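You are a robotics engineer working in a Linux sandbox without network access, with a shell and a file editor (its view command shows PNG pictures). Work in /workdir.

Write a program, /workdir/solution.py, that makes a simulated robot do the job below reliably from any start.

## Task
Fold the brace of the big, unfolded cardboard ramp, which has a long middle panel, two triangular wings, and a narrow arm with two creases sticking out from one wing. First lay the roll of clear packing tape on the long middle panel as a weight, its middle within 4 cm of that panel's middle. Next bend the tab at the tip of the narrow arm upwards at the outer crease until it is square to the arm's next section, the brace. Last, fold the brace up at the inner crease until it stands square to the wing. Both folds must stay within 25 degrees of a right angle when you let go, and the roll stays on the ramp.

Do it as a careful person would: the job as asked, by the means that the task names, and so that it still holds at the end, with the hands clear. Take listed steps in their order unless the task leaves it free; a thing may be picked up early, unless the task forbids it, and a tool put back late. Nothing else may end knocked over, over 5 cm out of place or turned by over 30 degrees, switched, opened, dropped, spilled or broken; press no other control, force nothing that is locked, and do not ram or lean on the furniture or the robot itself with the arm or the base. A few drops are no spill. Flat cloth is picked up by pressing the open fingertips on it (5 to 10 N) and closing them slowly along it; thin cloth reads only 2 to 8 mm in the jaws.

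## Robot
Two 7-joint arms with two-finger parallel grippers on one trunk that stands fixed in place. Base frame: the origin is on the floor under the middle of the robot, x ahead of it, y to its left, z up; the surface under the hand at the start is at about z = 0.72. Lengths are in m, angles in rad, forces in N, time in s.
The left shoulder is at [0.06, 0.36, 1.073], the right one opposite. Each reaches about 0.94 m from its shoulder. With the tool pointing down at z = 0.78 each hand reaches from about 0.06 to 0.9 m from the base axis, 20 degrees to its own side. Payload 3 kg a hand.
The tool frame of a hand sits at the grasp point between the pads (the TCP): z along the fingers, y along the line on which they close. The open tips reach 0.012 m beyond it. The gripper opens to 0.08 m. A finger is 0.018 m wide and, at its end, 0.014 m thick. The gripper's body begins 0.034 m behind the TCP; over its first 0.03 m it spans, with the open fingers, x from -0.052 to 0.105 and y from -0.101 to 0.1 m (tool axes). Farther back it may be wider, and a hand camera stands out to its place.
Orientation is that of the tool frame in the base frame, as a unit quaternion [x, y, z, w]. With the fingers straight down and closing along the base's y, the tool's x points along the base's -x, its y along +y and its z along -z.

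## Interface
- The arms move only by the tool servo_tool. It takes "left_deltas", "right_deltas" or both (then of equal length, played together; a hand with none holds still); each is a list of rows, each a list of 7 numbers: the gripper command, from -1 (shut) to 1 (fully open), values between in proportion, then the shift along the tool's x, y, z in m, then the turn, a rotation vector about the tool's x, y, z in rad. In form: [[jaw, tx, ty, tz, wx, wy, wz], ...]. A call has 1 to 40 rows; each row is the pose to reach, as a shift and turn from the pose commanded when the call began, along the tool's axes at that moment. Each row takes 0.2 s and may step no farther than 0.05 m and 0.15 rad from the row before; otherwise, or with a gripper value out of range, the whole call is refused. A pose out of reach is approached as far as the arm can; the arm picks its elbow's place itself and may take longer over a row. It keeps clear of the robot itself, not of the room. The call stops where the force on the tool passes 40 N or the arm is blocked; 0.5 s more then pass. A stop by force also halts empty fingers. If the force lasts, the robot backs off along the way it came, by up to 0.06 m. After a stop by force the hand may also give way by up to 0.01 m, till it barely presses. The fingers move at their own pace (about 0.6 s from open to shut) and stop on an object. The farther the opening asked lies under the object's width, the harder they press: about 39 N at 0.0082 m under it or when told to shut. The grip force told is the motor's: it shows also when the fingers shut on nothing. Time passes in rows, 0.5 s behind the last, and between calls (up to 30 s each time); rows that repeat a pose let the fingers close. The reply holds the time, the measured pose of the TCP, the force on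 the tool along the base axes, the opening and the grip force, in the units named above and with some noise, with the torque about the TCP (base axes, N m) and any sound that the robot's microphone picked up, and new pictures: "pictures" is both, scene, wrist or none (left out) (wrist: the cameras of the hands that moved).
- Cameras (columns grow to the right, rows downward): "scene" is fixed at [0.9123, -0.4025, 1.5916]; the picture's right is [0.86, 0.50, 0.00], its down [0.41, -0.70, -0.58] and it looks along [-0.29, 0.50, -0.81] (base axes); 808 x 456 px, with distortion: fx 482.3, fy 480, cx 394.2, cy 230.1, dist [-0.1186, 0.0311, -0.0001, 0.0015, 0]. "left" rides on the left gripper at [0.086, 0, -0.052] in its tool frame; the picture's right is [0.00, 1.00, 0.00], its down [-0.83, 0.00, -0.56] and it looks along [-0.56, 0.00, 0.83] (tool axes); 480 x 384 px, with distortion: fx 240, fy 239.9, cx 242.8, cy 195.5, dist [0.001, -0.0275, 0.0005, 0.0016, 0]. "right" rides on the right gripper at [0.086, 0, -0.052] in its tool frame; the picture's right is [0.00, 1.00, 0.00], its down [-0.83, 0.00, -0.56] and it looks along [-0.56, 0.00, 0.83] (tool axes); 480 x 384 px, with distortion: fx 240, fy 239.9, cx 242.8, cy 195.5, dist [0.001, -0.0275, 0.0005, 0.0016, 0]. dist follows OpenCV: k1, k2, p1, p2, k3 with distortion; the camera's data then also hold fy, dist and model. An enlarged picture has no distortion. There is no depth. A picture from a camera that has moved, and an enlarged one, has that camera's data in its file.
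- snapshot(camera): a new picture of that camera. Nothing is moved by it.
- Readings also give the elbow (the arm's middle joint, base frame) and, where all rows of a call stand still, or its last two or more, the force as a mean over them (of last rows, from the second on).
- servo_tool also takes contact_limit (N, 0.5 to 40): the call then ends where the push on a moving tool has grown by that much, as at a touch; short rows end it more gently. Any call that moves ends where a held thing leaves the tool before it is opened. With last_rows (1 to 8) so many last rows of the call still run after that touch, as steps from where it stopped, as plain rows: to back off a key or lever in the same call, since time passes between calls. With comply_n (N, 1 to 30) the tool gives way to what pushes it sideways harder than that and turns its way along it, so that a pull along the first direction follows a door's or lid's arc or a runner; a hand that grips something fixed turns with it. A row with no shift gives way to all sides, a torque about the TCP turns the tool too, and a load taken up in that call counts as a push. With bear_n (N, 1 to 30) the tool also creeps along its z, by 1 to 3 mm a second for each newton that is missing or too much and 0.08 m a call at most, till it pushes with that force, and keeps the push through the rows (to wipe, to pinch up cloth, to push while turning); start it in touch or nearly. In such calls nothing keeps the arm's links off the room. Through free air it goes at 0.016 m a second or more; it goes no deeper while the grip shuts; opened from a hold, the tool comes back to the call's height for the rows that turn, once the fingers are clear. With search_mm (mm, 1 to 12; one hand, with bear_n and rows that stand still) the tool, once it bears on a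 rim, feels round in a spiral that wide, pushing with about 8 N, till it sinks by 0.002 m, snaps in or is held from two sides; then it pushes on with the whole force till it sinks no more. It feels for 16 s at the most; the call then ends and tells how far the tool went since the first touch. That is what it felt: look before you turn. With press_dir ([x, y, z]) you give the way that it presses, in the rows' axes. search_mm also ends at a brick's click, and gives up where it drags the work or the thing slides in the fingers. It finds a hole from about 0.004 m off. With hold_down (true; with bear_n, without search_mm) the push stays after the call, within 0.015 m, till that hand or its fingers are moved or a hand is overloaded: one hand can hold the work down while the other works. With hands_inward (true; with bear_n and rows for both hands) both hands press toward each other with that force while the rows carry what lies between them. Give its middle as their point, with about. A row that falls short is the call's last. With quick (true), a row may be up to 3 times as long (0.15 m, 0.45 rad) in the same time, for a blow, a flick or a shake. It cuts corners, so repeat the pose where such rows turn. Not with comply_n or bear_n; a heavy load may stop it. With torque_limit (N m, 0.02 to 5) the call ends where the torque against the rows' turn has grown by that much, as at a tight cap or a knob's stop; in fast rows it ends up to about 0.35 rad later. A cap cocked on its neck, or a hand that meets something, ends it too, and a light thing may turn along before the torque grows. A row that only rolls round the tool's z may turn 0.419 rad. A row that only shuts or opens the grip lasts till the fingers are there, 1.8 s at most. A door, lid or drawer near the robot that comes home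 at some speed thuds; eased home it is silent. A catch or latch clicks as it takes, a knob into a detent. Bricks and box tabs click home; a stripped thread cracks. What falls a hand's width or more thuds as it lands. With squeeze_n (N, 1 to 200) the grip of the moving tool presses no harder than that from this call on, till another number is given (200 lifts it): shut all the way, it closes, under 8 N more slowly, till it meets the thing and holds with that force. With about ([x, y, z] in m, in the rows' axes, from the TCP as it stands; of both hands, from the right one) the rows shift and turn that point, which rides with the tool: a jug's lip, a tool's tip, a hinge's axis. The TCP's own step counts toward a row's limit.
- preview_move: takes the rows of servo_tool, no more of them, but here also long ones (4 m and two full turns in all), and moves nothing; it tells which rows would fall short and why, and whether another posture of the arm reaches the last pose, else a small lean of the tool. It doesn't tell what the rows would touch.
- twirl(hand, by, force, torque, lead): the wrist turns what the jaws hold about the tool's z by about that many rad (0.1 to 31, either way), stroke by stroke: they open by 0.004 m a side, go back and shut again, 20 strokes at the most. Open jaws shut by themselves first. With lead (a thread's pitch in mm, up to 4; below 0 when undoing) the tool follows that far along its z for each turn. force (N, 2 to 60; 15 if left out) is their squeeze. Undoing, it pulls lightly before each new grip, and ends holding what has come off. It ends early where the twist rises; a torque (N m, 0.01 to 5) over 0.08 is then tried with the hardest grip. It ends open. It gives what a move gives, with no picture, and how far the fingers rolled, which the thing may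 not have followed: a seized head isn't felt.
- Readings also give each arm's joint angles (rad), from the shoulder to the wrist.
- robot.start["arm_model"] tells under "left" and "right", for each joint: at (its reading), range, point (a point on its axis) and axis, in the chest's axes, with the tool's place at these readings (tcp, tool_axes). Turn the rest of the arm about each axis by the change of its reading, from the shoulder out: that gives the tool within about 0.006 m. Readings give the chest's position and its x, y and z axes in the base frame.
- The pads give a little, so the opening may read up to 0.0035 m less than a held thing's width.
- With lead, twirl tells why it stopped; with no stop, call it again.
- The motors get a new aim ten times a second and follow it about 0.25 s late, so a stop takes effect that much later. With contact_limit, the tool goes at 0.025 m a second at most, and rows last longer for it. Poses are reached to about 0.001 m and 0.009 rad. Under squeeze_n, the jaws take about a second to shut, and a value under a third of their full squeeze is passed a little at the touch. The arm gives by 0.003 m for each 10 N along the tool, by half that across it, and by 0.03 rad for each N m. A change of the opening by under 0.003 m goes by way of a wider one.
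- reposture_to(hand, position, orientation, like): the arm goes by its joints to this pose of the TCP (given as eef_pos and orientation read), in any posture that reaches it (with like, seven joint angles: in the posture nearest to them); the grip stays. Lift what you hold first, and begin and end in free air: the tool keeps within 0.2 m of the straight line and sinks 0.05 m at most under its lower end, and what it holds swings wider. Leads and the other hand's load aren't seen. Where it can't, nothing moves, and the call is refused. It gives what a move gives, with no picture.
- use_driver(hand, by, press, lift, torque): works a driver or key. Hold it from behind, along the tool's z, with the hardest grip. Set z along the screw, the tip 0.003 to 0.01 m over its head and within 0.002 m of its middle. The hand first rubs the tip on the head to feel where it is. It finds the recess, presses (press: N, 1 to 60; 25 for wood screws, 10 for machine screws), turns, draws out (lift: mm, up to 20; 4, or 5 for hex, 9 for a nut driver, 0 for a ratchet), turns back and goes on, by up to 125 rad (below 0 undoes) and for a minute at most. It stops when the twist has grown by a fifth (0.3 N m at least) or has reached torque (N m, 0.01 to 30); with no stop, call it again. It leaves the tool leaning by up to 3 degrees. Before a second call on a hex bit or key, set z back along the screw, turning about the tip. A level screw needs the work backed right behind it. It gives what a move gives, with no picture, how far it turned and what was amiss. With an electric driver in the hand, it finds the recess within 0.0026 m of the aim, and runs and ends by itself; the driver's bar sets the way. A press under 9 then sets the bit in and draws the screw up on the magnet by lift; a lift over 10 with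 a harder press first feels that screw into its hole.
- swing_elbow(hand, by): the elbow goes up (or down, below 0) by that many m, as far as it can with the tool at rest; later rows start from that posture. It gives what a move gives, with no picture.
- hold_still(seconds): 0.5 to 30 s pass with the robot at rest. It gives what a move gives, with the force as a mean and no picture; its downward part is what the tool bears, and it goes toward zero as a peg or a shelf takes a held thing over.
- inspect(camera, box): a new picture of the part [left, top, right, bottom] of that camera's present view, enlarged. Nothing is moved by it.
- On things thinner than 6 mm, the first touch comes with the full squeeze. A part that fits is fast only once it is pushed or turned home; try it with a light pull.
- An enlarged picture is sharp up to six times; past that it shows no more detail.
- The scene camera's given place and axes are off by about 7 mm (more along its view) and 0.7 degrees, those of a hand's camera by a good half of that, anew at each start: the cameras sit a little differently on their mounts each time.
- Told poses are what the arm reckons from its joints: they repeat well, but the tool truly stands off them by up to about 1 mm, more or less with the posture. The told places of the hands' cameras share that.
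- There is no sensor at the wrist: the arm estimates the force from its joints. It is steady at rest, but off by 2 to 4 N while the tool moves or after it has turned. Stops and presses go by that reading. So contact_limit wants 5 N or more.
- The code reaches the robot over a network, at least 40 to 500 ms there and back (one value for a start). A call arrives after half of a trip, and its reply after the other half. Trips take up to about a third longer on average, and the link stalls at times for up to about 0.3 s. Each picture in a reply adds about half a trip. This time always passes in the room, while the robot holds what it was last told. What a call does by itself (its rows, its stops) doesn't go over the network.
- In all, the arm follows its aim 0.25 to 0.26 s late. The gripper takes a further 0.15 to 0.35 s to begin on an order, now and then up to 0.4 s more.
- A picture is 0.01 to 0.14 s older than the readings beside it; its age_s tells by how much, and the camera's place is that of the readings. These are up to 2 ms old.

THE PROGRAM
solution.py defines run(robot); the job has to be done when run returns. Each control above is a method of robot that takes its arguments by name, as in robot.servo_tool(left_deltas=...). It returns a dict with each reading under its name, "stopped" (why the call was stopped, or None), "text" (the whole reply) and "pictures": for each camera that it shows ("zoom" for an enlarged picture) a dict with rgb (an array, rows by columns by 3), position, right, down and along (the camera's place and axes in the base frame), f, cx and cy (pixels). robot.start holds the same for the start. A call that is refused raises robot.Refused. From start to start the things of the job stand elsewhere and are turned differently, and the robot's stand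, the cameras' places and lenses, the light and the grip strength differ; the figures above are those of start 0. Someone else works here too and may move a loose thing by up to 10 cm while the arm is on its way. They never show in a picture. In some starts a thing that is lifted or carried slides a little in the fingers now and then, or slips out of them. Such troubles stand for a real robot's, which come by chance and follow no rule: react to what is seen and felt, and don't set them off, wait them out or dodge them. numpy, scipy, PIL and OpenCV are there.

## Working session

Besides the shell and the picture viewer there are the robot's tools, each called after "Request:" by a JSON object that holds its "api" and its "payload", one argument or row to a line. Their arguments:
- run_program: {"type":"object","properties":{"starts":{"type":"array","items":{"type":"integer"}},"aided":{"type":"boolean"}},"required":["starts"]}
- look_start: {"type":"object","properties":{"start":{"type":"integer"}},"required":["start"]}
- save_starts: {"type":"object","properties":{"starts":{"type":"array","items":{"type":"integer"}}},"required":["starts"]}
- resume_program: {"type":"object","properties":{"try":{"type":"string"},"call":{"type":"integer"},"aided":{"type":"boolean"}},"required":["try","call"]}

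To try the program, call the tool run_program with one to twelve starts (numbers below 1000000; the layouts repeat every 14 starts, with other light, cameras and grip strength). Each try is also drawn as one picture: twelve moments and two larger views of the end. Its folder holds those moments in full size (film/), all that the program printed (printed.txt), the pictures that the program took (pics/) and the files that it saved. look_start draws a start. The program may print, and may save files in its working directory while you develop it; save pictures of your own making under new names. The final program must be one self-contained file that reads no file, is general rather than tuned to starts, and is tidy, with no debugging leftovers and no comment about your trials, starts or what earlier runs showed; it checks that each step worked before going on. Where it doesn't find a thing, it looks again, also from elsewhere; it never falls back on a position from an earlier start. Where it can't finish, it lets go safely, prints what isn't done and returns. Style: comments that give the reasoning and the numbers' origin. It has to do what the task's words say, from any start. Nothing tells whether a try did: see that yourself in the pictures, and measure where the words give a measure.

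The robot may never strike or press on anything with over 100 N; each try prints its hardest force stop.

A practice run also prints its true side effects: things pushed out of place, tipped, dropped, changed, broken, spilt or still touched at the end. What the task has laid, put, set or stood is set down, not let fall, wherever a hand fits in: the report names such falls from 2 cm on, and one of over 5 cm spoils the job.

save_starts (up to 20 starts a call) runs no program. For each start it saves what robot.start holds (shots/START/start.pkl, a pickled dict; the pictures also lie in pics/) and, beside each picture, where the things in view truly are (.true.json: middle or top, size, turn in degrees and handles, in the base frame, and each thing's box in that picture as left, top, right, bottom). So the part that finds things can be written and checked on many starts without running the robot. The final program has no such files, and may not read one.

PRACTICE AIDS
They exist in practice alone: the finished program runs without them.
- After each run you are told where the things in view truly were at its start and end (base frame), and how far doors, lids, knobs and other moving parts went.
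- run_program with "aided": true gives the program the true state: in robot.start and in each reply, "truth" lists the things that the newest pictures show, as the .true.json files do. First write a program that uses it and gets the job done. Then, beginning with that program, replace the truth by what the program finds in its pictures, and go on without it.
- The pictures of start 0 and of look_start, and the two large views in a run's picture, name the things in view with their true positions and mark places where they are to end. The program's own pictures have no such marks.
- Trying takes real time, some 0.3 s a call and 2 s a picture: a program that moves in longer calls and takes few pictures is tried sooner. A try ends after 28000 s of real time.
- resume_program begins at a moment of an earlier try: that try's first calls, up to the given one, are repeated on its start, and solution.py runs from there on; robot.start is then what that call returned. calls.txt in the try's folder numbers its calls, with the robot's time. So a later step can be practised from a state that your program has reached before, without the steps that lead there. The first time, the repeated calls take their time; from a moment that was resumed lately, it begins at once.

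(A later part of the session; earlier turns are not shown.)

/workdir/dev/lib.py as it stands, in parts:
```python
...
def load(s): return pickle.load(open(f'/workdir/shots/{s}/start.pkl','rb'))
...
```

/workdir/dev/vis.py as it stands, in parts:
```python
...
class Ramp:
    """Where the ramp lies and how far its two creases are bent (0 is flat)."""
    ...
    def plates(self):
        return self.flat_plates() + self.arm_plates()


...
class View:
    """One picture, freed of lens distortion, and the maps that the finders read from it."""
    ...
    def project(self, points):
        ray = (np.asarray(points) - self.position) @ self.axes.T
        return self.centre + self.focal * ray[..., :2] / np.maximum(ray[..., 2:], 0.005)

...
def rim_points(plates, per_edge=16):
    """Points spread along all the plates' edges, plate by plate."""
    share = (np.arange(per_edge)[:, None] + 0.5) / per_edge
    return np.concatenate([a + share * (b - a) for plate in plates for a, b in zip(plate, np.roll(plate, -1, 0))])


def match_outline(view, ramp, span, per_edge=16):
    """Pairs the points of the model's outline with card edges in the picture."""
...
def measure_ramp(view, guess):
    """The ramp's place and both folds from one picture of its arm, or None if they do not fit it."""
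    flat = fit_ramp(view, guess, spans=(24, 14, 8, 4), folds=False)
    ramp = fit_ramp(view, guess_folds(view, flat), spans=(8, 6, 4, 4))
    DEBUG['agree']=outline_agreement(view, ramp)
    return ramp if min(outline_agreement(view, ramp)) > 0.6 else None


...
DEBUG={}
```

```bash
cd /workdir; cat dev/p2_vis.py
```

```text
# ---------------------------------------------------------------------------------------- seeing

class View:
    """One picture, freed of lens distortion, and the maps that the finders read from it."""

    def __init__(self, reply, camera):
        picture = reply["pictures"][camera]
        self.position = np.array(picture["position"])
        self.axes = np.array([picture["right"], picture["down"], picture["along"]])
        self.focal = np.array([picture["f"], picture.get("fy", picture["f"])])
        self.centre = np.array([picture["cx"], picture["cy"]])
        lens = np.array([[self.focal[0], 0, self.centre[0]], [0, self.focal[1], self.centre[1]], [0, 0, 1]])
        distortion = np.array(picture.get("dist", np.zeros(5)), float)
        rgb = cv2.undistort(picture["rgb"].astype(np.float32), lens, distortion)
        self.shape = rgb.shape[:2]
        self.usable = (cv2.undistort(np.ones(self.shape, np.float32), lens, distortion) > 0.99).astype(np.float32)
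        if camera != "scene":
            self.usable *= 1 - self.silhouette(finger_hulls(reply, camera))
        # Brightness as a logarithm, so that an edge is as strong in shade as in sun.
        self.light = cv2.GaussianBlur(np.log(rgb.mean(axis=2) + 10), (0, 0), 0.7)
        # Red over blue tells card from the grey table and the white board in any light: card lies
        # 0.14 or more above them. They also give the camera's colour cast, as the picture's low end.
        rgb = cv2.GaussianBlur(rgb, (0, 0), 0.8)
        warmth = (rgb[..., 0] - rgb[..., 2]) / (rgb[..., 0] + rgb[..., 2] + 10)
        neutral = np.percentile(warmth[self.usable > 0], 20)
        self.card = np.clip((warmth - neutral - 0.04) / 0.14, 0, 1).astype(np.float32)

    def project(self, points):
        ray = (np.asarray(points) - self.position) @ self.axes.T
        return self.centre + self.focal * ray[..., :2] / np.maximum(ray[..., 2:], 0.005)

    def silhouette(self, convex_shapes):
        mask = np.zeros(self.shape, np.uint8)
        for shape in convex_shapes:
            corners = np.round(np.clip(self.project(shape), -4000, 4000) * 8).astype(np.int32)
            cv2.fillConvexPoly(mask, cv2.convexHull(corners), 1, shift=3)
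        return mask.astype(np.float32)


def read(image, pixels):
    """The image's values at a two-dimensional array of pixels; 0 outside it."""
    return cv2.remap(image, pixels.astype(np.float32), None, cv2.INTER_LINEAR)


def tool_pose(reply, hand):
    return np.array(reply[hand + "_eef_pos"]), Rotation.from_quat(reply[hand + "_orientation"]).as_matrix()


def finger_hulls(reply, hand):
    """The hand's own fingers, which hide part of its picture: 18 x 14 mm at the tip and flaring out
    towards the gripper's body, with 5 mm all round for the error of the camera's mount."""
    position, axes = tool_pose(reply, hand)
    gap = reply[hand + "_width"] / 2
    sections = ((0.017, 0.019), (-0.015, 0.030), (-0.040, 0.040))      # (z, outer face from the pad)
    return [position + np.array([(x, side * (gap + y), z) for z, outer in sections
                                 for x in (-0.014, 0.014) for y in (-0.005, outer)]) @ axes.T
            for side in (-1, 1)]


def level_grid(low, high, cell, z):
    """Points of a level map, rows along x and columns along y."""
    x, y = np.meshgrid(np.arange(low[0], high[0], cell), np.arange(low[1], high[1], cell), indexing="ij")
    return np.dstack([x, y, np.full_like(x, z)])


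WORKSPACE = (0.25, -0.75), (1.25, 0.75)        # all of the table that the arms can reach, and some more


def edge_search(view, image, pixels, normals, span):
    """Looks up to span px along each normal for the steepest fall of the image. Gives how far off
    it lies, the fall over 3 px there, and whether the place is in view at all."""
    steps = np.arange(-span - 1.5, span + 1.75, 0.5)
    lines = pixels[:, None] + normals[:, None] * steps[:, None]
    values, usable = read(image, lines), read(view.usable, lines) > 0.99
    fall = (values[:, :-6] - values[:, 6:]) * (usable[:, :-6] & usable[:, 6:])
    steps = steps[3:-3]
    best = np.argmax(fall * (1 - 0.3 * np.abs(steps) / span), axis=1)      # of equals, the nearer one
    near = np.maximum(fall, 0) ** 2 * (np.abs(steps - steps[best, None]) <= 1.5)
    offset = (near * steps).sum(axis=1) / (near.sum(axis=1) + 1e-9)
    middle = len(steps) // 2 + 3
    return offset, fall[np.arange(len(best)), best], usable[:, middle - 3] & usable[:, middle + 3]


def find_ramp(views):
    """Slides the ramp's flat outline over a map of card colour, at every turn. Good to a centimetre
    or two. The narrow arm is left out, since its bend is not known yet."""
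    cell, half = 0.008, 38
    grid = level_grid(*WORKSPACE, cell, RAMP_Z)
    pixels = [view.project(grid) for view in views]
    seen = sum(read(view.usable, at) for view, at in zip(views, pixels))
    card = sum(read((2 * view.card - 1) * view.usable, at) for view, at in zip(views, pixels))
    card = np.pad(card / np.maximum(seen, 1), half)
    best_score, best = 0.0, None
    for yaw in range(-180, 180, 3):
        inside = np.zeros((2 * half + 1, 2 * half + 1), np.uint8)
        for plate in Ramp(0, 0, yaw).flat_plates():
            cv2.fillConvexPoly(inside, np.round((plate[:, 1::-1] / cell + half) * 8).astype(np.int32), 1, shift=3)
        around = cv2.dilate(inside, np.ones((9, 9), np.uint8)) - inside
        template = (inside / inside.sum() - around / around.sum()).astype(np.float32) / 2
        _, score, _, (column, row) = cv2.minMaxLoc(cv2.matchTemplate(card, template, cv2.TM_CCORR))
        if score > best_score:
            best_score, best = score, Ramp(*grid[row, column, :2], yaw)
    DEBUG['ramp']=best_score
    return best if best_score > 0.55 else None        # 1 is a perfect match


def guess_folds(view, ramp):
    """Tries all pairs of fold angles for the one whose raised plates best cover the card that is
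    seen beyond the flat part's outline."""
    evidence = (2 * view.card - 1) * view.usable * (1 - view.silhouette(ramp.flat_plates()))
    return max((replace(ramp, brace=brace, tab=tab) for brace in range(0, 126, 5) for tab in range(0, 136, 5)),
               key=lambda trial: np.vdot(view.silhouette(trial.arm_plates()), evidence))


def rim_points(plates, per_edge=16):
    """Points spread along all the plates' edges, plate by plate."""
    share = (np.arange(per_edge)[:, None] + 0.5) / per_edge
    return np.concatenate([a + share * (b - a) for plate in plates for a, b in zip(plate, np.roll(plate, -1, 0))])


def match_outline(view, ramp, span, per_edge=16):
    """Pairs the points of the model's outline with card edges in the picture."""
    plates = ramp.plates()
    pixels = view.project(rim_points(plates, per_edge))
    normals = []
    for plate in plates:
        corners = view.project(plate)
        for a, b in zip(corners, np.roll(corners, -1, 0)):
            normal = np.array([b[1] - a[1], a[0] - b[0]]) / (np.linalg.norm(b - a) + 1e-9)
            normals += [normal if normal @ (a - corners.mean(axis=0)) > 0 else -normal] * per_edge
    normals = np.array(normals)
    offset, fall, in_view = edge_search(view, view.card, pixels, normals, span)
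    # An edge that has more of the ramp behind it shows no change of colour.
    behind = read(view.silhouette(plates), pixels[:, None] + normals[:, None] * np.array([[2.5], [5.0]]))
    on_outline = in_view & (behind.max(axis=1) < 0.5)
    return pixels + offset[:, None] * normals, normals, on_outline, on_outline & (fall > 0.25), offset


def outline_agreement(view, ramp, within=3.0):
    """Shares of the flat part's outline and of the arm's outline that the picture confirms."""
    _, _, on_outline, found, offset = match_outline(view, ramp, within + 2)
    confirmed = found & (np.abs(offset) < within)
    arm = np.arange(len(found)) >= len(rim_points(ramp.flat_plates()))
    return [confirmed[part].sum() / max(on_outline[part].sum(), 24) for part in (~arm, arm)]


def fit_ramp(view, ramp, spans=(14, 10, 6, 4, 4), folds=True):
    """Draws the model's outline onto the card's edges, searching less widely each round."""
    for span in spans:
        targets, normals, _, found, _ = match_outline(view, ramp, span)
        if not folds:
            found[len(rim_points(ramp.flat_plates())):] = False
        start = np.array([ramp.x, ramp.y, ramp.yaw, ramp.brace, ramp.tab])
        scale = np.array([0.01, 0.01, 3, 5, 5])       # a step this long costs as much as a 1 px misfit

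        def misfit(step):
            pixels = view.project(rim_points(Ramp(*(start + step * scale)).plates()))
            return np.append(((pixels - targets) * normals).sum(axis=1)[found], step)

        step = least_squares(misfit, np.zeros(5), loss="cauchy", f_scale=span / 4, max_nfev=12).x
        ramp = Ramp(*(start + step * scale))
    return ramp


def measure_ramp(view, guess):
    """The ramp's place and both folds from one picture of its arm, or None if they do not fit it."""
    flat = fit_ramp(view, guess, spans=(24, 14, 8, 4), folds=False)
    ramp = fit_ramp(view, guess_folds(view, flat), spans=(8, 6, 4, 4))
    DEBUG['agree']=outline_agreement(view, ramp)
    return ramp if min(outline_agreement(view, ramp)) > 0.6 else None


CIRCLE = np.array([heading(angle) for angle in range(0, 360, 5)])


def rim_votes(view, grid, cell):
    """For each point of a level map, how well the picture shows the roll's top centred there:
    brightness that rises outward all round the hole (1 at best), plus a little for its outer edge."""
    pixels = view.project(grid)
    usable = cv2.erode((read(view.usable, pixels) > 0.99).astype(np.float32), np.ones((5, 5), np.uint8))
    light = cv2.GaussianBlur(read(view.light, pixels), (0, 0), 0.8)
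    dx, dy = (gradient * usable for gradient in np.gradient(light))
    length = np.hypot(dx, dy) + 0.01                  # keeps the grain of a plain surface from counting
    dx, dy = dx / length, dy / length
    reach = int(ROLL_OUTER / cell) + 3
    x, y = np.mgrid[-reach:reach + 1, -reach:reach + 1] * cell
    radius = np.hypot(x, y) + 1e-9
    x, y = x / radius, y / radius

    def around(ring_radius, terms):
        ring = np.exp(-0.5 * ((radius - ring_radius) / cell) ** 2)
        return sum(cv2.filter2D(image, -1, (weight * ring / ring.sum()).astype(np.float32)) for image, weight in terms)

    hole = around(ROLL_RIM, [(dx, x), (dy, y)])
    outer = around(ROLL_OUTER, [(dx * dx - dy * dy, x * x - y * y), (2 * dx * dy, 2 * x * y)])
    return hole + 0.5 * outer


def find_roll(views, low=WORKSPACE[0], high=WORKSPACE[1], count=3):
    """The likeliest places for the middle of the roll's top, on the table or on the ramp."""
    cell, places = 0.002, []
    for floor in (TABLE_Z, RAMP_Z):
        grid = level_grid(low, high, cell, floor + ROLL_HEIGHT)
        each = [np.maximum(rim_votes(view, grid, cell), 0) ** 2 for view in views]
        # The cameras' mounts are each off by a few mm, so a vote also counts 12 mm around.
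        votes = sum(cv2.dilate(one, np.ones((13, 13), np.uint8)) + 0.2 * one for one in each)
        for _ in range(count):
            _, score, _, (column, row) = cv2.minMaxLoc(votes)
            places.append((score, grid[row, column]))
            cv2.circle(votes, (column, row), int(ROLL_OUTER / cell), 0, -1)
    DEBUG['places']=sorted(places, key=lambda place: -place[0])
    chosen = []
    for score, place in sorted(places, key=lambda place: -place[0]):
        if score > 0.1 and all(np.linalg.norm(place - other) > ROLL_OUTER for other in chosen):
            chosen.append(place)
    return chosen[:count]


def fit_roll(view, top):
    """Refines the middle of the roll's top from the rim of its hole, whose size gives the distance.
    None if the picture does not show such a rim there."""
    for reach in (0.005, 0.004, 0.003, 0.002):
        pixels = view.project(top + ROLL_RIM * CIRCLE)
        tangents = np.roll(pixels, -1, 0) - np.roll(pixels, 1, 0)
        normals = tangents[:, ::-1] * (1, -1) / (np.linalg.norm(tangents, axis=1, keepdims=True) + 1e-9)
        normals *= np.sign(((view.project(top) - pixels) * normals).sum(axis=1, keepdims=True))    # inward
        per_metre = view.focal[0] / np.linalg.norm(top - view.position)
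        offset, fall, in_view = edge_search(view, view.light, pixels, normals, max(2, round(reach * per_metre)))
        found = in_view & (fall > 0.05)
        targets = pixels + offset[:, None] * normals

        def misfit(step, top=top):
            moved = view.project(top + 0.005 * step + ROLL_RIM * CIRCLE)
            return np.append(((moved - targets) * normals).sum(axis=1)[found], 0.5 * step)

        result = least_squares(misfit, np.zeros(3), loss="cauchy", max_nfev=15)
        top = top + 0.005 * result.x
    confirmed = (np.abs(result.fun[:-3]) < max(1.0, 0.001 * per_metre)).sum()
    DEBUG['roll']=(confirmed,in_view.sum())
    return top if confirmed > 0.7 * max(in_view.sum(), len(CIRCLE) / 2) else None

DEBUG={}
```

```bash
cd /workdir; cat dev/base.py dev/e2.py dev/lib.py dev/kin.py dev/t1.py
```

```text
import numpy as np
from scipy.spatial.transform import Rotation as Rot
np.set_printoptions(precision=4,suppress=True,linewidth=200)
UP=np.array([0,0,1.])
class Rig:
    def __init__(s,robot):
        s.robot=robot; s.now=dict(robot.start); s.jaw={'left':1.,'right':1.}; s.T={}; s.log=[]; s.note(robot.start)
    def note(s,r):
        s.now.update(r)
        tr=r.get('truth')
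        if tr:
            if isinstance(tr,dict): tr=tr.get('things',tr)
            for t in tr: s.T[t['name']]=t
        if r.get('pictures'): s.log.append((r['pictures'],dict(s.T),{k:v for k,v in r.items() if k not in('pictures','truth')}))
        return r
    def pose(s,h): return np.array(s.now[h+'_eef_pos']),Rot.from_quat(s.now[h+'_orientation']).as_matrix()
    def go(s,h,way,jaw=None,step=0.04,turn=0.14,**o):
        if jaw is not None: s.jaw[h]=jaw
        p,R=s.pose(h);rows=[]
        for p1,R1 in way:
            rv=Rot.from_matrix(R1@R.T).as_rotvec()
            n=max(1,int(np.ceil(max(np.linalg.norm(p1-p)/step,np.linalg.norm(rv)/turn))))
            for k in range(1,n+1): rows.append((p+(p1-p)*k/n,Rot.from_rotvec(rv*k/n).as_matrix()@R))
            p,R=p1,R1
        for i in range(0,len(rows),40):
            p,R=s.pose(h)
            d=[[s.jaw[h],*map(float,R.T@(a-p)),*map(float,Rot.from_matrix(R.T@B).as_rotvec())] for a,B in rows[i:i+40]]
            r=s.note(s.robot.servo_tool(**{h+'_deltas':d},**o))
            if r['stopped']: print('STOP',r['stopped']);break
        p,R=s.pose(h)
        print(h,'err',p-way[-1][0],'%.3f'%np.linalg.norm(Rot.from_matrix(R.T@way[-1][1]).as_rotvec()),'q',np.round(s.now[h+'_joint angles'],2),'F',s.now[h+'_ft_force'],'M',s.now[h+'_moment'],'w',s.now[h+'_width'],'t',s.now['clock'])
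        if np.linalg.norm(p-way[-1][0])>0.004: print(r['text'][-600:])
        return r
    def grip(s,h,jaw,n=4,**o):
        s.jaw[h]=jaw
        r=s.note(s.robot.servo_tool(**{h+'_deltas':[[jaw,0,0,0,0,0,0]]*n},**o))
        print(h,'grip',r[h+'_width'],r[h+'_gripper_force'],'F',r[h+'_ft_force'])
        return r
    def snap(s,c): return s.note(s.robot.snapshot(camera=c))
    def rep(s,c='scene'):
        s.snap(c);T=s.T
        print('   TRUTH tab',T['brace tab']['now'],'brace',T['ramp brace']['now'],'wing',T.get('braced ramp side',{}).get('now'),'ramp',T['cardboard ramp']['centre'],T['cardboard ramp']['yaw'],T['cardboard ramp']['tilt'],'roll',T['packing tape roll']['centre'],T['packing tape roll']['tilt'],'piv',T['ramp brace']['pivot'])
def down(yaw):
    return Rot.from_euler('z',yaw,degrees=True).as_matrix()@np.diag([-1.,1,-1])
class Ramp:
    def __init__(s,T):
        a=np.radians(T['cardboard ramp']['yaw']+90);s.u=np.array([np.cos(a),np.sin(a),0]);s.v=np.cross(UP,s.u)
        s.c=np.array(T['cardboard ramp']['centre']);s.o=np.array(T['ramp brace']['pivot'])
    def D(s,t): t=np.radians(t);return -s.v*np.cos(t)+UP*np.sin(t)
    def N(s,t): t=np.radians(t);return s.v*np.sin(t)+UP*np.cos(t)
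    def tab(s,b,al,phi=15,r=0.09,back=0):
        t=b+al;z=-s.D(t)*np.cos(np.radians(phi))+s.u*np.sin(np.radians(phi));y=s.N(t)
        return s.o+.096*s.D(b)+r*s.D(t)-back*z,np.c_[np.cross(y,z),y,z]
import pickle
def run(robot):
    g=Rig(robot)
    try: main(robot,g)
    finally: pickle.dump(g.log,open('log.pkl','wb'))
def main(robot,g):
    rp=Ramp(g.T)
    def at(u,v,z): return np.r_[(rp.c+u*rp.u+v*rp.v)[:2],z]
    PL=(np.array([.45,.45,1.05]),down(0));PR=(np.array([.45,-.42,1.05]),down(0))
    def turn(h,p,y0,y1,**o):
        p0=g.pose(h)[0]
        g.go(h,[(p0+(p-p0)*f,down(y0+(y1-y0)*f)) for f in(.25,.5,.75,1)],**o)
    def views(h):
        s=1 if h=='right' else -1
        g.go(h,[(at(-.22,-.12 if h=='right' else -.05,1.05),down(7))],pictures='wrist',jaw=1)
        turn(h,at(-.07,-.22 if h=='right' else -.1,1.0),7,7+90*s,pictures='wrist')
        turn(h,at(-.07,-.2 if h=='right' else -.16,1.0),7+90*s,7+180*s,pictures='wrist')
        turn(h,(PR if h=='right' else PL)[0],7+180*s,0)
    g.go('right',[PR]);views('left');views('right')
    b0=g.T['ramp brace']['now'];a0=g.T['brace tab']['now']
    g.go('right',[rp.tab(b0,a0,-5,back=0.12)],jaw=0.2,pictures='both')
    g.go('right',[rp.tab(b0,a0,-5,back=0.05)],jaw=0.2,pictures='wrist')
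    g.go('right',[rp.tab(b0,a0,-5)],step=0.015,pictures='wrist')
    g.grip('right',-1);g.rep()
    g.go('right',[rp.tab(b0,a,-5) for a in np.linspace(a0,90,20)[1:]],pictures='wrist');g.rep()
    g.grip('right',.2)
    g.go('right',[rp.tab(b0,90,-5,back=0.12)]);g.rep()
    g.go('right',[PR]);views('left');g.rep()
    b0=g.T['ramp brace']['now'];a0=g.T['brace tab']['now'];rp=Ramp(g.T)
    g.go('left',[rp.tab(b0,a0,-20,back=0.12)],jaw=0.2,pictures='both')
    g.go('left',[rp.tab(b0,a0,-20,back=0.05)],jaw=0.2,pictures='wrist')
    g.go('left',[rp.tab(b0,a0,-20)],step=0.015,pictures='wrist')
    g.grip('left',-1);g.rep()
    g.go('left',[rp.tab(b,88,-20) for b in np.linspace(b0,50,10)[1:]],pictures='wrist');g.rep()
    g.go('left',[rp.tab(b,87,-20) for b in np.linspace(50,86,10)[1:]],pictures='wrist');g.rep()
    g.note(robot.inspect(camera='scene',box=[200,80,600,380]))
    g.grip('left',-.3);g.rep()
    p,R=rp.tab(86,87,-20,back=0.045)
    g.go('left',[(p,R),(p+UP*.12,R)],step=0.02);g.rep()
    g.go('left',[PL]);views('right');views('left');g.note(robot.hold_still(seconds=20));g.rep()
import pickle,json,cv2,numpy as np
def load(s): return pickle.load(open(f'/workdir/shots/{s}/start.pkl','rb'))
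def truth(s):
    o={}
    for c in('scene','left','right'):
        for t in json.load(open(f'/workdir/shots/{s}/pics/000_{c}.true.json'))['things']: o[t['name']]=t
    return o
def loadpic(p):
    j=json.load(open(p[:-4]+'.json')); j={k:(np.array(v) if isinstance(v,list) else v) for k,v in j.items()}
    j['rgb']=cv2.imread(p)[:,:,::-1].copy(); return j
def project(p,P):
    d=np.asarray(P,float)-p['position']
    z=d@p['along']; x=d@p['right']/z; y=d@p['down']/z
    if p.get('dist') is not None:
        k1,k2,p1,p2,k3=p['dist']; r=x*x+y*y; g=1+r*(k1+r*(k2+r*k3))
        x,y=x*g+2*p1*x*y+p2*(r+2*x*x), y*g+p1*(r+2*y*y)+2*p2*x*y
        bad=(r>2.2)|(z<=0)
        x=np.where(bad,-99,x)
    return np.stack([p['cx']+p['f']*x,p['cy']+p.get('fy',p['f'])*y],-1)
def rect(p,o,eu,ev,ur,vr,res=0.001):
    U,V=np.meshgrid(np.arange(*ur,res),np.arange(*vr,res),indexing='ij')
    P=np.asarray(o)+U[...,None]*eu+V[...,None]*ev
    q=project(p,P).astype(np.float32)
    return cv2.remap(p['rgb'],q[...,0],q[...,1],cv2.INTER_CUBIC)
import numpy as np
from scipy.spatial.transform import Rotation as Rot
from lib import load
class Kin:
    def __init__(s,start,hand):
        m=start['arm_model'][hand]; c=np.array(start['chest position'])
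        s.q0=np.array(m['at']); s.lim=np.array(m['range']); s.pt=np.array(m['point'])+c; s.ax=np.array(m['axis']); s.ax/=np.linalg.norm(s.ax,axis=1)[:,None]
        s.p0=np.array(m['tcp'])+c; s.R0=Rot.from_matrix(np.array(m['tool_axes']).T).as_matrix()
    def fk(s,q):
        R=np.eye(3);t=np.zeros(3);A=[];P=[]
        for i in range(7):
            A.append(R@s.ax[i]);P.append(R@s.pt[i]+t)
            Ri=Rot.from_rotvec(s.ax[i]*(q[i]-s.q0[i])).as_matrix()
            t=t+R@(s.pt[i]-Ri@s.pt[i]);R=R@Ri
        p=R@s.p0+t;A=np.array(A);P=np.array(P)
        return p,R@s.R0,np.vstack([np.cross(A,p-P).T,A.T]),P
    def ik(s,p,R,q,n=60):
        q=q.copy();mid=s.lim.mean(1);half=(s.lim[:,1]-s.lim[:,0])/2
        for k in range(n):
            pp,RR,J,_=s.fk(q)
            e=np.r_[p-pp,Rot.from_matrix(R@RR.T).as_rotvec()]
            Ji=J.T@np.linalg.inv(J@J.T+1e-4*np.eye(6))
            g=-((q-mid)/half)**5*0.2
            dq=Ji@e+(np.eye(7)-Ji@J)@g*(k<n-10)
            dq*=min(1,0.2/(abs(dq).max()+1e-9))
            q=np.clip(q+dq,s.lim[:,0],s.lim[:,1])
        pp,RR,J,_=s.fk(q)
        return q,np.linalg.norm(p-pp),np.linalg.norm(Rot.from_matrix(R@RR.T).as_rotvec())
from vis import *
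from lib import load,truth
import os,time
np.set_printoptions(precision=3,suppress=True,linewidth=200)
for s in sorted(map(int,os.listdir('/workdir/shots'))):
    d=load(s);T=truth(s);t0=time.time()
    V=[View(d,c) for c in('scene','left','right')]
    r=find_ramp(V);t1=time.time();c=T['cardboard ramp']['centre']
    P=find_roll(V);g=np.array(T['packing tape roll']['centre'])+[0,0,.024]
    far=[sc for sc,p in DEBUG['places'] if np.linalg.norm(p-g)>.05]
    print(s,'ramp %.2f'%DEBUG['ramp'],np.array([r.x-c[0],r.y-c[1],r.yaw-7]) if r else None,'roll',P[0]-g,'%.2f vs %.2f'%(DEBUG['places'][0][0],far[0]),'t %.1f %.1f'%(t1-t0,time.time()-t1))
```

View /workdir/start0/pics/000_scene.png

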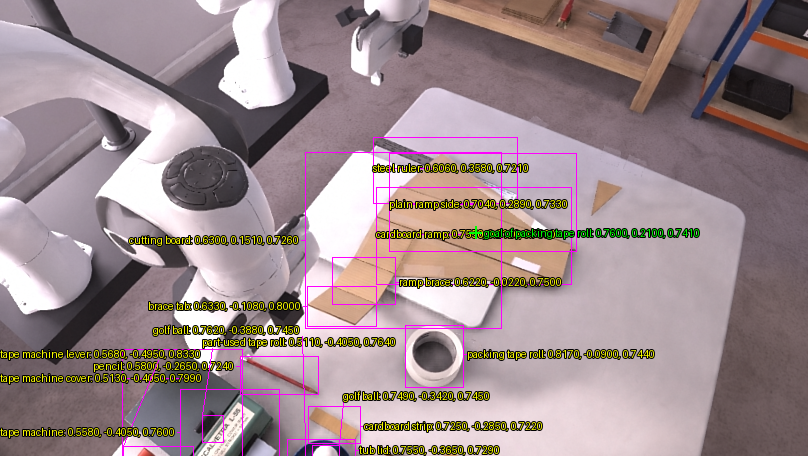

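```bash
cd /workdir; cat dev/showlog.py dev/mont.py; python3 - <<'E'
import pickle
L=pickle.load(open('runs/005_start4/log.pkl','rb'))
print(len(L))
for i,(p,T,r) in enumerate(L): print(i,list(p), T['brace tab']['now'],T['ramp brace']['now'],T['cardboard ramp']['centre'],T['cardboard ramp']['yaw'])
import json
for k,v in L[3][1].items():
    if 'ramp' in k or 'tab' in k or 'tape' in k or 'board' in k: print(json.dumps(v))
print(L[3][2].keys())
E
ls runs/005_start4; nproc
```

```text
import pickle,sys,cv2,numpy as np
L=pickle.load(open(sys.argv[1]+'/log.pkl','rb'))
ims=[]
for i in map(int,sys.argv[2].split(',')):
    for c,p in L[i][0].items():
        if c in('left','right'):
            im=p['rgb'][:,:,::-1].copy();cv2.putText(im,f'{i} {c}',(5,18),0,.6,(0,255,255),2);ims.append(im)
while len(ims)%4: ims.append(ims[0]*0)
cv2.imwrite('/workdir/dev/o.png',np.vstack([np.hstack(ims[i:i+4]) for i in range(0,len(ims),4)]))
print([(i,list(l[0])) for i,l in enumerate(L) if list(l[0])!=['scene']])
import sys,cv2,numpy as np,os
out,cols=sys.argv[1],int(sys.argv[2]);fs=sys.argv[3:]
ims=[]
for f in fs:
    im=cv2.imread(f);cv2.putText(im,os.path.basename(f)[:-4],(5,18),0,.6,(0,255,255),2);ims.append(im)
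h=max(i.shape[0] for i in ims);w=max(i.shape[1] for i in ims)
ims=[cv2.copyMakeBorder(i,0,h-i.shape[0],0,w-i.shape[1],0) for i in ims]
while len(ims)%cols: ims.append(ims[0]*0)
cv2.imwrite(out,np.vstack([np.hstack(ims[i:i+cols]) for i in range(0,len(ims),cols)]))
36
0 ['scene', 'right', 'left'] 24.0 16.8 [0.755, 0.162, 0.736] -83.0
1 ['left'] 24.0 16.8 [0.755, 0.162, 0.736] -83.0
2 ['left'] 24.0 16.8 [0.755, 0.162, 0.736] -83.0
3 ['left'] 24.0 16.8 [0.755, 0.162, 0.736] -83.0
4 ['right'] 24.0 16.8 [0.755, 0.162, 0.736] -83.0
5 ['right'] 24.0 16.8 [0.755, 0.162, 0.736] -83.0
6 ['right'] 24.0 16.8 [0.755, 0.162, 0.736] -83.0
7 ['scene', 'right'] 24.0 16.8 [0.755, 0.162, 0.736] -83.0
8 ['right'] 24.0 16.8 [0.755, 0.162, 0.736] -83.0
9 ['right'] 24.0 16.8 [0.755, 0.162, 0.736] -83.0
10 ['scene'] 23.8 17.2 [0.755, 0.162, 0.737] -83.0
11 ['right'] 91.1 15.5 [0.753, 0.163, 0.737] -83.0
12 ['scene'] 90.9 15.8 [0.754, 0.163, 0.737] -83.0
13 ['scene'] 90.9 15.7 [0.754, 0.162, 0.736] -83.0
14 ['left'] 90.9 15.7 [0.754, 0.162, 0.736] -83.0
15 ['left'] 90.9 15.7 [0.754, 0.162, 0.736] -83.0
16 ['left'] 90.9 15.7 [0.754, 0.162, 0.736] -83.0
17 ['scene'] 90.9 15.7 [0.754, 0.162, 0.736] -83.0
18 ['scene', 'left'] 90.9 15.7 [0.754, 0.162, 0.736] -83.0
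19 ['left'] 90.9 15.7 [0.754, 0.162, 0.736] -83.0
20 ['left'] 90.9 15.7 [0.754, 0.162, 0.736] -83.0
21 ['scene'] 91.3 15.4 [0.754, 0.164, 0.737] -83.0
22 ['left'] 92.0 44.5 [0.751, 0.168, 0.737] -83.0
23 ['scene'] 91.8 45.0 [0.751, 0.169, 0.737] -83.0
24 ['left'] 95.3 77.4 [0.753, 0.177, 0.737] -83.0
25 ['scene'] 95.3 77.4 [0.753, 0.177, 0.737] -83.0
26 ['zoom'] 95.3 77.4 [0.753, 0.177, 0.737] -83.0
27 ['scene'] 95.3 77.4 [0.753, 0.177, 0.737] -83.0
28 ['scene'] 95.3 77.4 [0.753, 0.177, 0.737] -83.0
29 ['right'] 95.3 77.4 [0.753, 0.177, 0.737] -83.0
30 ['right'] 95.3 77.4 [0.753, 0.177, 0.737] -83.0
31 ['right'] 95.3 77.4 [0.753, 0.177, 0.737] -83.0
32 ['left'] 95.3 77.4 [0.753, 0.177, 0.737] -83.0
33 ['left'] 95.3 77.4 [0.753, 0.177, 0.737] -83.0
34 ['left'] 95.3 77.4 [0.753, 0.177, 0.737] -83.0
35 ['scene'] 95.3 77.4 [0.753, 0.177, 0.737] -83.0
{"name": "packing tape roll", "centre": [0.862, -0.153, 0.744], "size": [0.105, 0.105, 0.048], "yaw": -87.0, "tilt": 0, "foot_top_z": [0.72, 0.768]}
{"name": "cardboard ramp", "centre": [0.755, 0.162, 0.736], "size": [0.102, 0.422, 0.003], "yaw": -83.0, "tilt": 0, "foot_top_z": [0.735, 0.738]}
{"name": "brace tab", "centre": [0.633, -0.158, 0.8], "handles": [[0.636, -0.191, 0.828]], "moves": "turns", "axis": [-0.99, -0.12, 0.0], "pivot": [0.627, -0.117, 0.766], "now": 24.0, "shut_open": [0.0, 90.0]}
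{"name": "ramp brace", "centre": [0.622, -0.072, 0.75], "handles": [[0.585, -0.095, 0.756]], "moves": "turns", "axis": [-0.99, -0.12, 0.0], "pivot": [0.616, -0.026, 0.738], "now": 16.8, "shut_open": [0.0, 90.0]}
{"name": "tape machine cover", "centre": [0.513, -0.455, 0.799], "handles": [[0.563, -0.455, 0.81]], "moves": "turns", "axis": [0.0, -1.0, 0.0], "pivot": [0.44, -0.455, 0.8], "now": -0.0, "shut_open": [0.0, 105.0]}
{"name": "tape machine lever", "centre": [0.568, -0.545, 0.833], "handles": [[0.555, -0.559, 0.878]], "moves": "turns", "axis": [0.0, 1.0, 0.0], "pivot": [0.585, -0.534, 0.77], "now": -0.0, "shut_open": [0.0, 65.0]}
{"name": "cutting board", "centre": [0.63, 0.101, 0.726], "size": [0.314, 0.46, 0.012], "yaw": -88.0, "tilt": 0, "foot_top_z": [0.72, 0.731]}
{"name": "part-used tape roll", "centre": [0.511, -0.455, 0.764], "size": [0.099, 0.099, 0.048], "yaw": -60.0, "tilt": 0, "foot_top_z": [0.74, 0.788]}
{"name": "tape machine", "centre": [0.558, -0.455, 0.76], "size": [0.144, 0.237, 0.08], "yaw": -90.0, "tilt": 0, "foot_top_z": [0.72, 0.8]}
{"name": "braced ramp side", "centre": [0.686, 0.061, 0.734], "handles": [[0.727, 0.019, 0.733]], "moves": "turns", "axis": [-0.99, -0.12, 0.0], "pivot": [0.756, 0.11, 0.735], "now": 0.0, "shut_open": [0.0, 90.0]}
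{"name": "plain ramp side", "centre": [0.704, 0.239, 0.733], "handles": [[0.634, 0.318, 0.733]], "moves": "turns", "axis": [0.99, 0.12, 0.0], "pivot": [0.743, 0.212, 0.735], "now": -0.0, "shut_open": [0.0, 90.0]}
{"name": "cardboard strip", "centre": [0.725, -0.335, 0.722], "size": [0.09, 0.024, 0.003], "yaw": 3.0, "tilt": 0, "foot_top_z": [0.72, 0.723]}
{"name": "loose tape end", "centre": [0.9, -0.093, 0.744], "handles": [[0.924, -0.089, 0.755]], "moves": "turns", "axis": [0.0, 0.0, 1.0], "pivot": [0.87, -0.101, 0.744], "now": 0.0, "shut_open": [-12.0, 100.0]}
dict_keys(['stopped', 'text', 'clock', 'left_eef_pos', 'left_orientation', 'left_ft_force', 'left_moment', 'left_width', 'left_gripper_force', 'left_joint angles', 'left_elbow', 'right_eef_pos', 'right_orientation', 'right_ft_force', 'right_moment', 'right_width', 'right_gripper_force', 'right_joint angles', 'right_elbow', "left joints allow a turn about the tool's z of", 'chest position', 'chest axes'])
calls.txt
film
film.png
log.pkl
pics
printed.txt
solution.py
2
```

```bash
cd /workdir/dev; cat > t2.py <<'E'
from vis import *
import pickle,time,sys
np.set_printoptions(precision=4,suppress=True,linewidth=200)
def tramp(T):
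    c=T['cardboard ramp']['centre'];return Ramp(c[0],c[1],T['cardboard ramp']['yaw']+90,T['ramp brace']['now'],T['brace tab']['now'])
def mkview(entry,cam):
    p,T,r=entry;d=dict(r);d['pictures']=p;return View(d,cam)
def draw(entry,cam,V,ramps,z=2):
    p=entry[0][cam]
    lens=np.array([[V.focal[0],0,V.centre[0]],[0,V.focal[1],V.centre[1]],[0,0,1]])
    im=cv2.undistort(p['rgb'],lens,np.array(p['dist'],float))[:,:,::-1]
    im=cv2.resize(im,None,fx=z,fy=z,interpolation=cv2.INTER_CUBIC)
    for r,col in zip(ramps,[(0,255,0),(0,0,255),(255,0,0)]):
        if r is None: continue
        for pl in r.plates():
            cv2.polylines(im,[np.round(((V.project(pl)+.5)*z-.5)*8).astype(np.int32)],True,col,1,cv2.LINE_AA,shift=3)
    return im
if __name__=='__main__':
  ims=[]
  for run in('005_start4','005_start5'):
    L=pickle.load(open(f'../runs/{run}/log.pkl','rb'))
    for i in [1,2,3,4,5,6,14,15,16,29,30,31,32,33,34]:
        cam=list(L[i][0])[0];V=mkview(L[i],cam);t=tramp(L[i][1]);t0=time.time()
        m=measure_ramp(V,Ramp(t.x+.015,t.y-.012,t.yaw+2))
        print(run,i,cam,np.round(DEBUG['agree'],2),None if m is None else np.array([m.x-t.x,m.y-t.y,m.yaw-t.yaw,m.brace-t.brace,m.tab-t.tab]),'%.1f'%(time.time()-t0))
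        if run=='005_start4' and i in(3,6,16,31): ims.append(draw(L[i],cam,V,[t,m]))
  cv2.imwrite('o.png',np.vstack([np.hstack(ims[:2]),np.hstack(ims[2:])]))
E
python3 t2.py
```

```text
005_start4 1 left [0.99 1.  ] [-0.0039 -0.0035  1.2076 -3.3728  4.4514] 0.2
005_start4 2 left [1.   0.97] [-0.0028 -0.0002  0.7828 -3.3303 24.6408] 0.2
005_start4 3 left [0.93 0.88] [ 0.0008 -0.0057  1.2489  4.2954 -5.4969] 0.2
005_start4 4 right [0.98 1.  ] [-0.0038 -0.0045  0.9469 -5.6781  7.8745] 0.2
005_start4 5 right [0.99 1.  ] [ 0.006  -0.0069 -0.2469 -0.901   0.9488] 0.2
005_start4 6 right [0.98 0.99] [ 0.0054  0.0014 -0.2955 -2.173   4.0993] 0.2
005_start4 14 left [0.97 0.94] [-0.0031 -0.0009  0.4355  6.6523 -4.911 ] 0.2
005_start4 15 left [1. 1.] [-0.0019  0.001   0.4687 -3.4159  0.3532] 0.2
005_start4 16 left [0.89 0.84] [ 0.0013 -0.0054  1.5435  8.8028 -2.7336] 0.2
005_start4 29 right [0.98 1.  ] [-0.002  -0.0061  0.4897  1.3268  0.6707] 0.1
005_start4 30 right [1. 1.] [ 0.0064 -0.0071  0.555   2.1464 -2.759 ] 0.2
005_start4 31 right [1.   0.98] [ 0.0053 -0.0001  0.9037  1.8262 -5.6671] 0.2
005_start4 32 left [0.96 1.  ] [-0.0039 -0.0042  1.0479  2.3502 -1.8276] 0.2
005_start4 33 left [1. 1.] [-0.0033  0.0003  0.8984 -0.3223  3.4839] 0.1
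005_start4 34 left [0.97 0.9 ] [ 0.0006 -0.0019  1.0459  1.1183 -0.5434] 0.2
005_start5 1 left [0.99 1.  ] [-0.0011 -0.0055  0.6313 -3.8111  3.591 ] 0.1
005_start5 2 left [1.   0.98] [-0.0014 -0.0006 -0.1547 -3.7167 19.6784] 0.1
005_start5 3 left [1.   0.97] [ 0.003   0.001  -0.5085 -2.4936  5.212 ] 0.2
005_start5 4 right [0.87 1.  ] [ 0.0011 -0.0142  0.0446  0.6007 -1.5171] 0.2
005_start5 5 right [0.8  0.98] [ 0.0072 -0.0008 -0.6087 -0.03   -0.5642] 0.2
005_start5 6 right [1. 1.] [-0.0025  0.0043  0.2875  2.5379 -0.5246] 0.1
005_start5 14 left [0.98 0.94] [ 0.0005 -0.0047  0.0369  2.6808 -1.6127] 0.2
005_start5 15 left [1. 1.] [-0.0015 -0.0002 -0.3455 -4.6449  1.3825] 0.2
005_start5 16 left [1.   0.86] [ 0.0035 -0.0021  0.514   9.0146 -4.3739] 0.2
005_start5 29 right [0.9  0.98] [ 0.002  -0.01   -0.1453 -0.0182 -5.053 ] 0.2
005_start5 30 right [0.76 1.  ] [ 0.0083  0.     -0.492   0.47   -6.4746] 0.2
005_start5 31 right [0.97 0.94] [ -0.0026   0.0046   0.1272   2.3464 -11.0265] 0.2
005_start5 32 left [0.98 1.  ] [ 0.0002 -0.0057  0.2217  1.8756  0.676 ] 0.1
005_start5 33 left [0.96 1.  ] [-0.0009  0.0018 -0.7959 -2.5645  4.7369] 0.2
005_start5 34 left [1.   0.97] [ 0.0039  0.0008 -0.277   0.8496 -0.4718] 0.2
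```

View /workdir/dev/o.png

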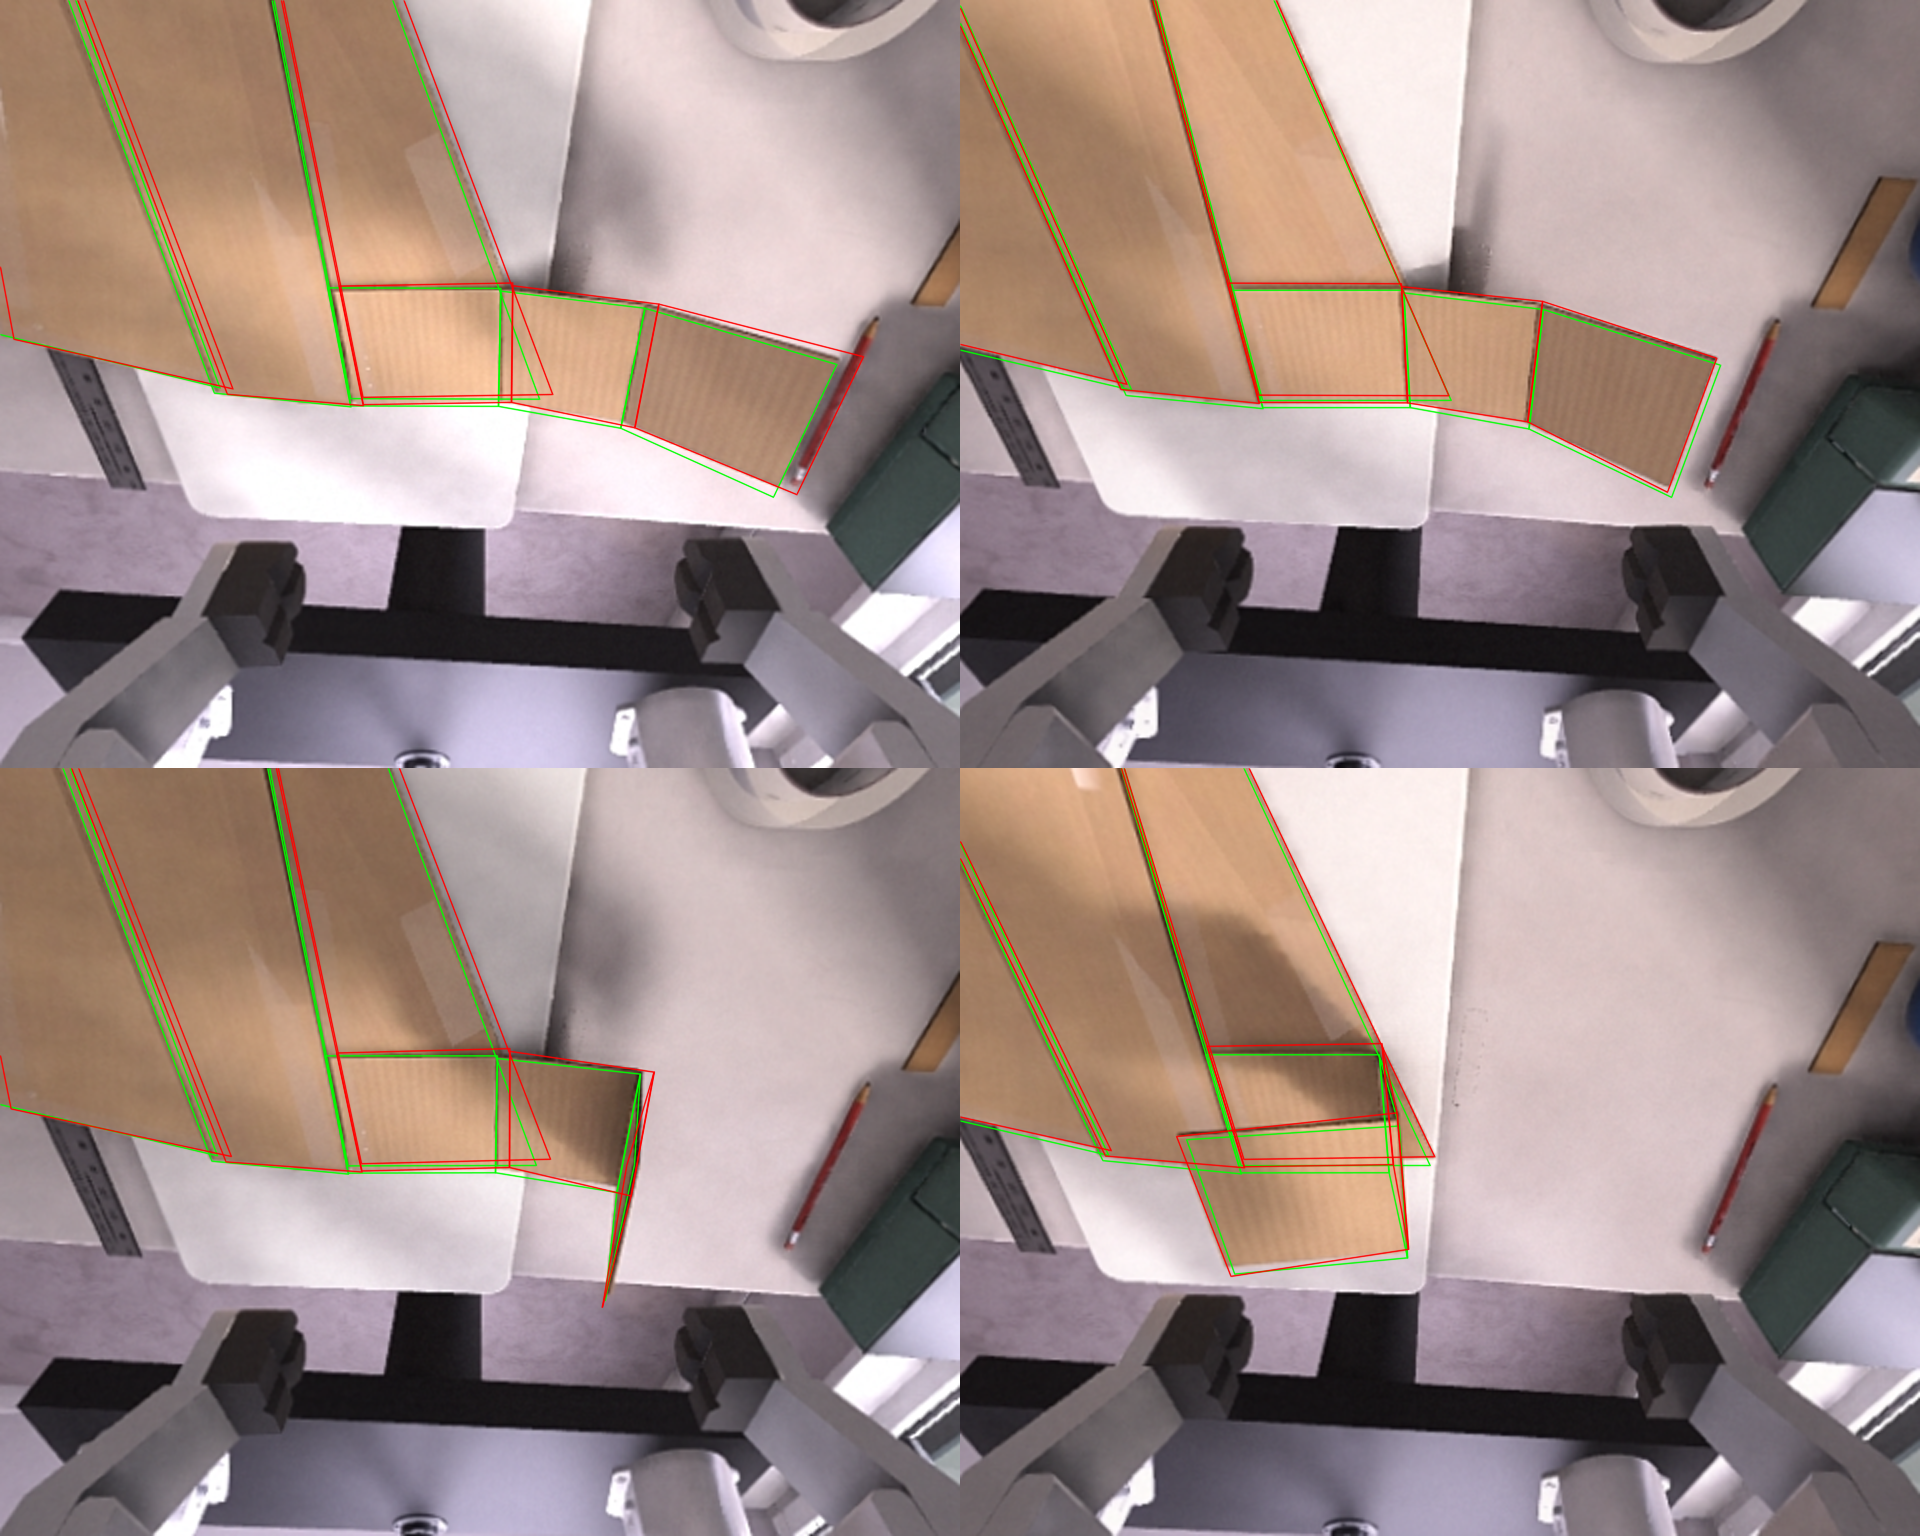

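```bash
cd /workdir/dev; cat > ba.py <<'E'
import vis
from vis import *
from t2 import tramp,mkview,draw
import pickle,copy
np.set_printoptions(precision=4,suppress=True,linewidth=200)
obs=[]
for ri,run in enumerate(('005_start4','005_start5')):
    L=pickle.load(open(f'../runs/{run}/log.pkl','rb'))
    for i in [1,2,3,4,5,6,14,15,16,29,30,31,32,33,34,7,18]:
        cam=[c for c in L[i][0] if c!='scene'][0];V=mkview(L[i],cam)
        obs.append((2*ri+(cam=='right'),V,V.position.copy(),V.axes.copy(),tramp(L[i][1]),L[i],cam,(ri,0 if i<10 else 1 if i<20 else 2)))
names=dict(u0=-.211,u1=.211,h=.051,u0l=-.198,pw_u=-.148,pw_v=.2,pw_u1=.215,aw_u=-.205,aw_v=-.203,aw_u1=.211,armu=-.161,hw=.049,bl=.096,tl=.107,dz=0)
x0=np.array(list(names.values()))
def setmodel(x):
    n=dict(zip(names,x));g=type('o',(),n)
    vis.FLAT_PLATES=((0,[(g.u0,-g.h),(g.u1,-g.h),(g.u1,g.h),(g.u0l,g.h)]),(.003,[(g.u0l,g.h),(g.pw_u1,g.h),(g.pw_u,g.pw_v)]),
      (.003,[(g.armu-g.hw+.003,-g.h),(g.armu-g.hw+.003,g.aw_v),(g.aw_u1,-g.h)]),(0,[(g.armu-g.hw,-g.h),(g.armu-g.hw,-.17),(g.armu+g.hw,-.17),(g.armu+g.hw,-g.h)]))
    vis.ARM_U=g.armu;vis.ARM_HALF_WIDTH=g.hw;vis.BRACE_LENGTH=g.bl;vis.TAB_LENGTH=g.tl
def setcam(o,c):
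    V=o[1];e=c[o[0]];V.position=o[2]+e[:3]@o[3];V.axes=Rotation.from_rotvec(e[3:]).as_matrix()@o[3]
def rp(o,d):
    t=o[4];e=d[o[7][0]*3+o[7][1]];return replace(t,x=t.x+e[0],y=t.y+e[1],yaw=t.yaw+e[2])
x=x0.copy();c=np.zeros((4,6));d=np.zeros((6,3))
cs=np.array([.003]*3+[.005]*3);ds=np.array([.0004,.0004,.3])
for span in(12,8,5,4,3):
    setmodel(x);M=[]
    for o in obs: setcam(o,c);M.append(match_outline(o[1],rp(o,d),span))
    def res(p):
        xx=p[:len(x0)];cc=p[len(x0):len(x0)+24].reshape(4,6);dd=p[len(x0)+24:].reshape(6,3);setmodel(xx);R=[]
        for o,(t,n,_,f,_) in zip(obs,M):
            setcam(o,cc);R.append(((o[1].project(rim_points(rp(o,dd).plates()))-t)*n).sum(1)[f])
        return np.concatenate(R+[(xx-x0)/.01,(cc/cs).ravel(),(dd/ds).ravel()])
    r=least_squares(res,np.r_[x,c.ravel(),d.ravel()],loss='cauchy',f_scale=span/4,x_scale=np.r_[x0*0+.01,np.tile(cs,4),np.tile(ds,6)],max_nfev=8)
    x=r.x[:len(x0)];c=r.x[len(x0):len(x0)+24].reshape(4,6);d=r.x[len(x0)+24:].reshape(6,3)
    print(span,np.median(abs(r.fun)),len(r.fun))
print(dict(zip(names,x.round(4))));print(c);print(d)
setmodel(x);ims=[]
for k in(0,2,8,11):
    o=obs[k];setcam(o,c);ims.append(draw(o[5],o[6],o[1],[rp(o,d)]))
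cv2.imwrite('o.png',np.vstack([np.hstack(ims[:2]),np.hstack(ims[2:])]))
E
time python3 ba.py
```

```text
12 0.5289041183173504 4629
8 0.464244059632556 4572
5 0.4582009122084659 4504
4 0.42324501346417975 4511
3 0.37295778197206336 4524
{'u0': np.float64(-0.21), 'u1': np.float64(0.2136), 'h': np.float64(0.0302), 'u0l': np.float64(-0.2013), 'pw_u': np.float64(-0.1456), 'pw_v': np.float64(0.1996), 'pw_u1': np.float64(0.2605), 'aw_u': np.float64(-0.205), 'aw_v': np.float64(-0.2085), 'aw_u1': np.float64(0.2701), 'armu': np.float64(-0.1616), 'hw': np.float64(0.0479), 'bl': np.float64(0.0972), 'tl': np.float64(0.1075), 'dz': np.float64(0.0)}
[[-0.0009 -0.0008 -0.0004  0.0108 -0.0024 -0.0102]
 [ 0.002   0.0042 -0.0027  0.     -0.0026 -0.0006]
 [ 0.0016  0.0003 -0.0027  0.0057 -0.0037 -0.0009]
 [ 0.0055 -0.0025  0.0067  0.0022 -0.0076  0.0056]]
[[-0.0001  0.0002  0.2448]
 [ 0.     -0.      0.2538]
 [-0.0005 -0.0008  0.6298]
 [-0.      0.0007  0.0978]
 [ 0.0008  0.0003  0.051 ]
 [ 0.0001  0.0006  0.247 ]]
real	0m23.305s
user	0m26.841s
sys	0m0.272s
```

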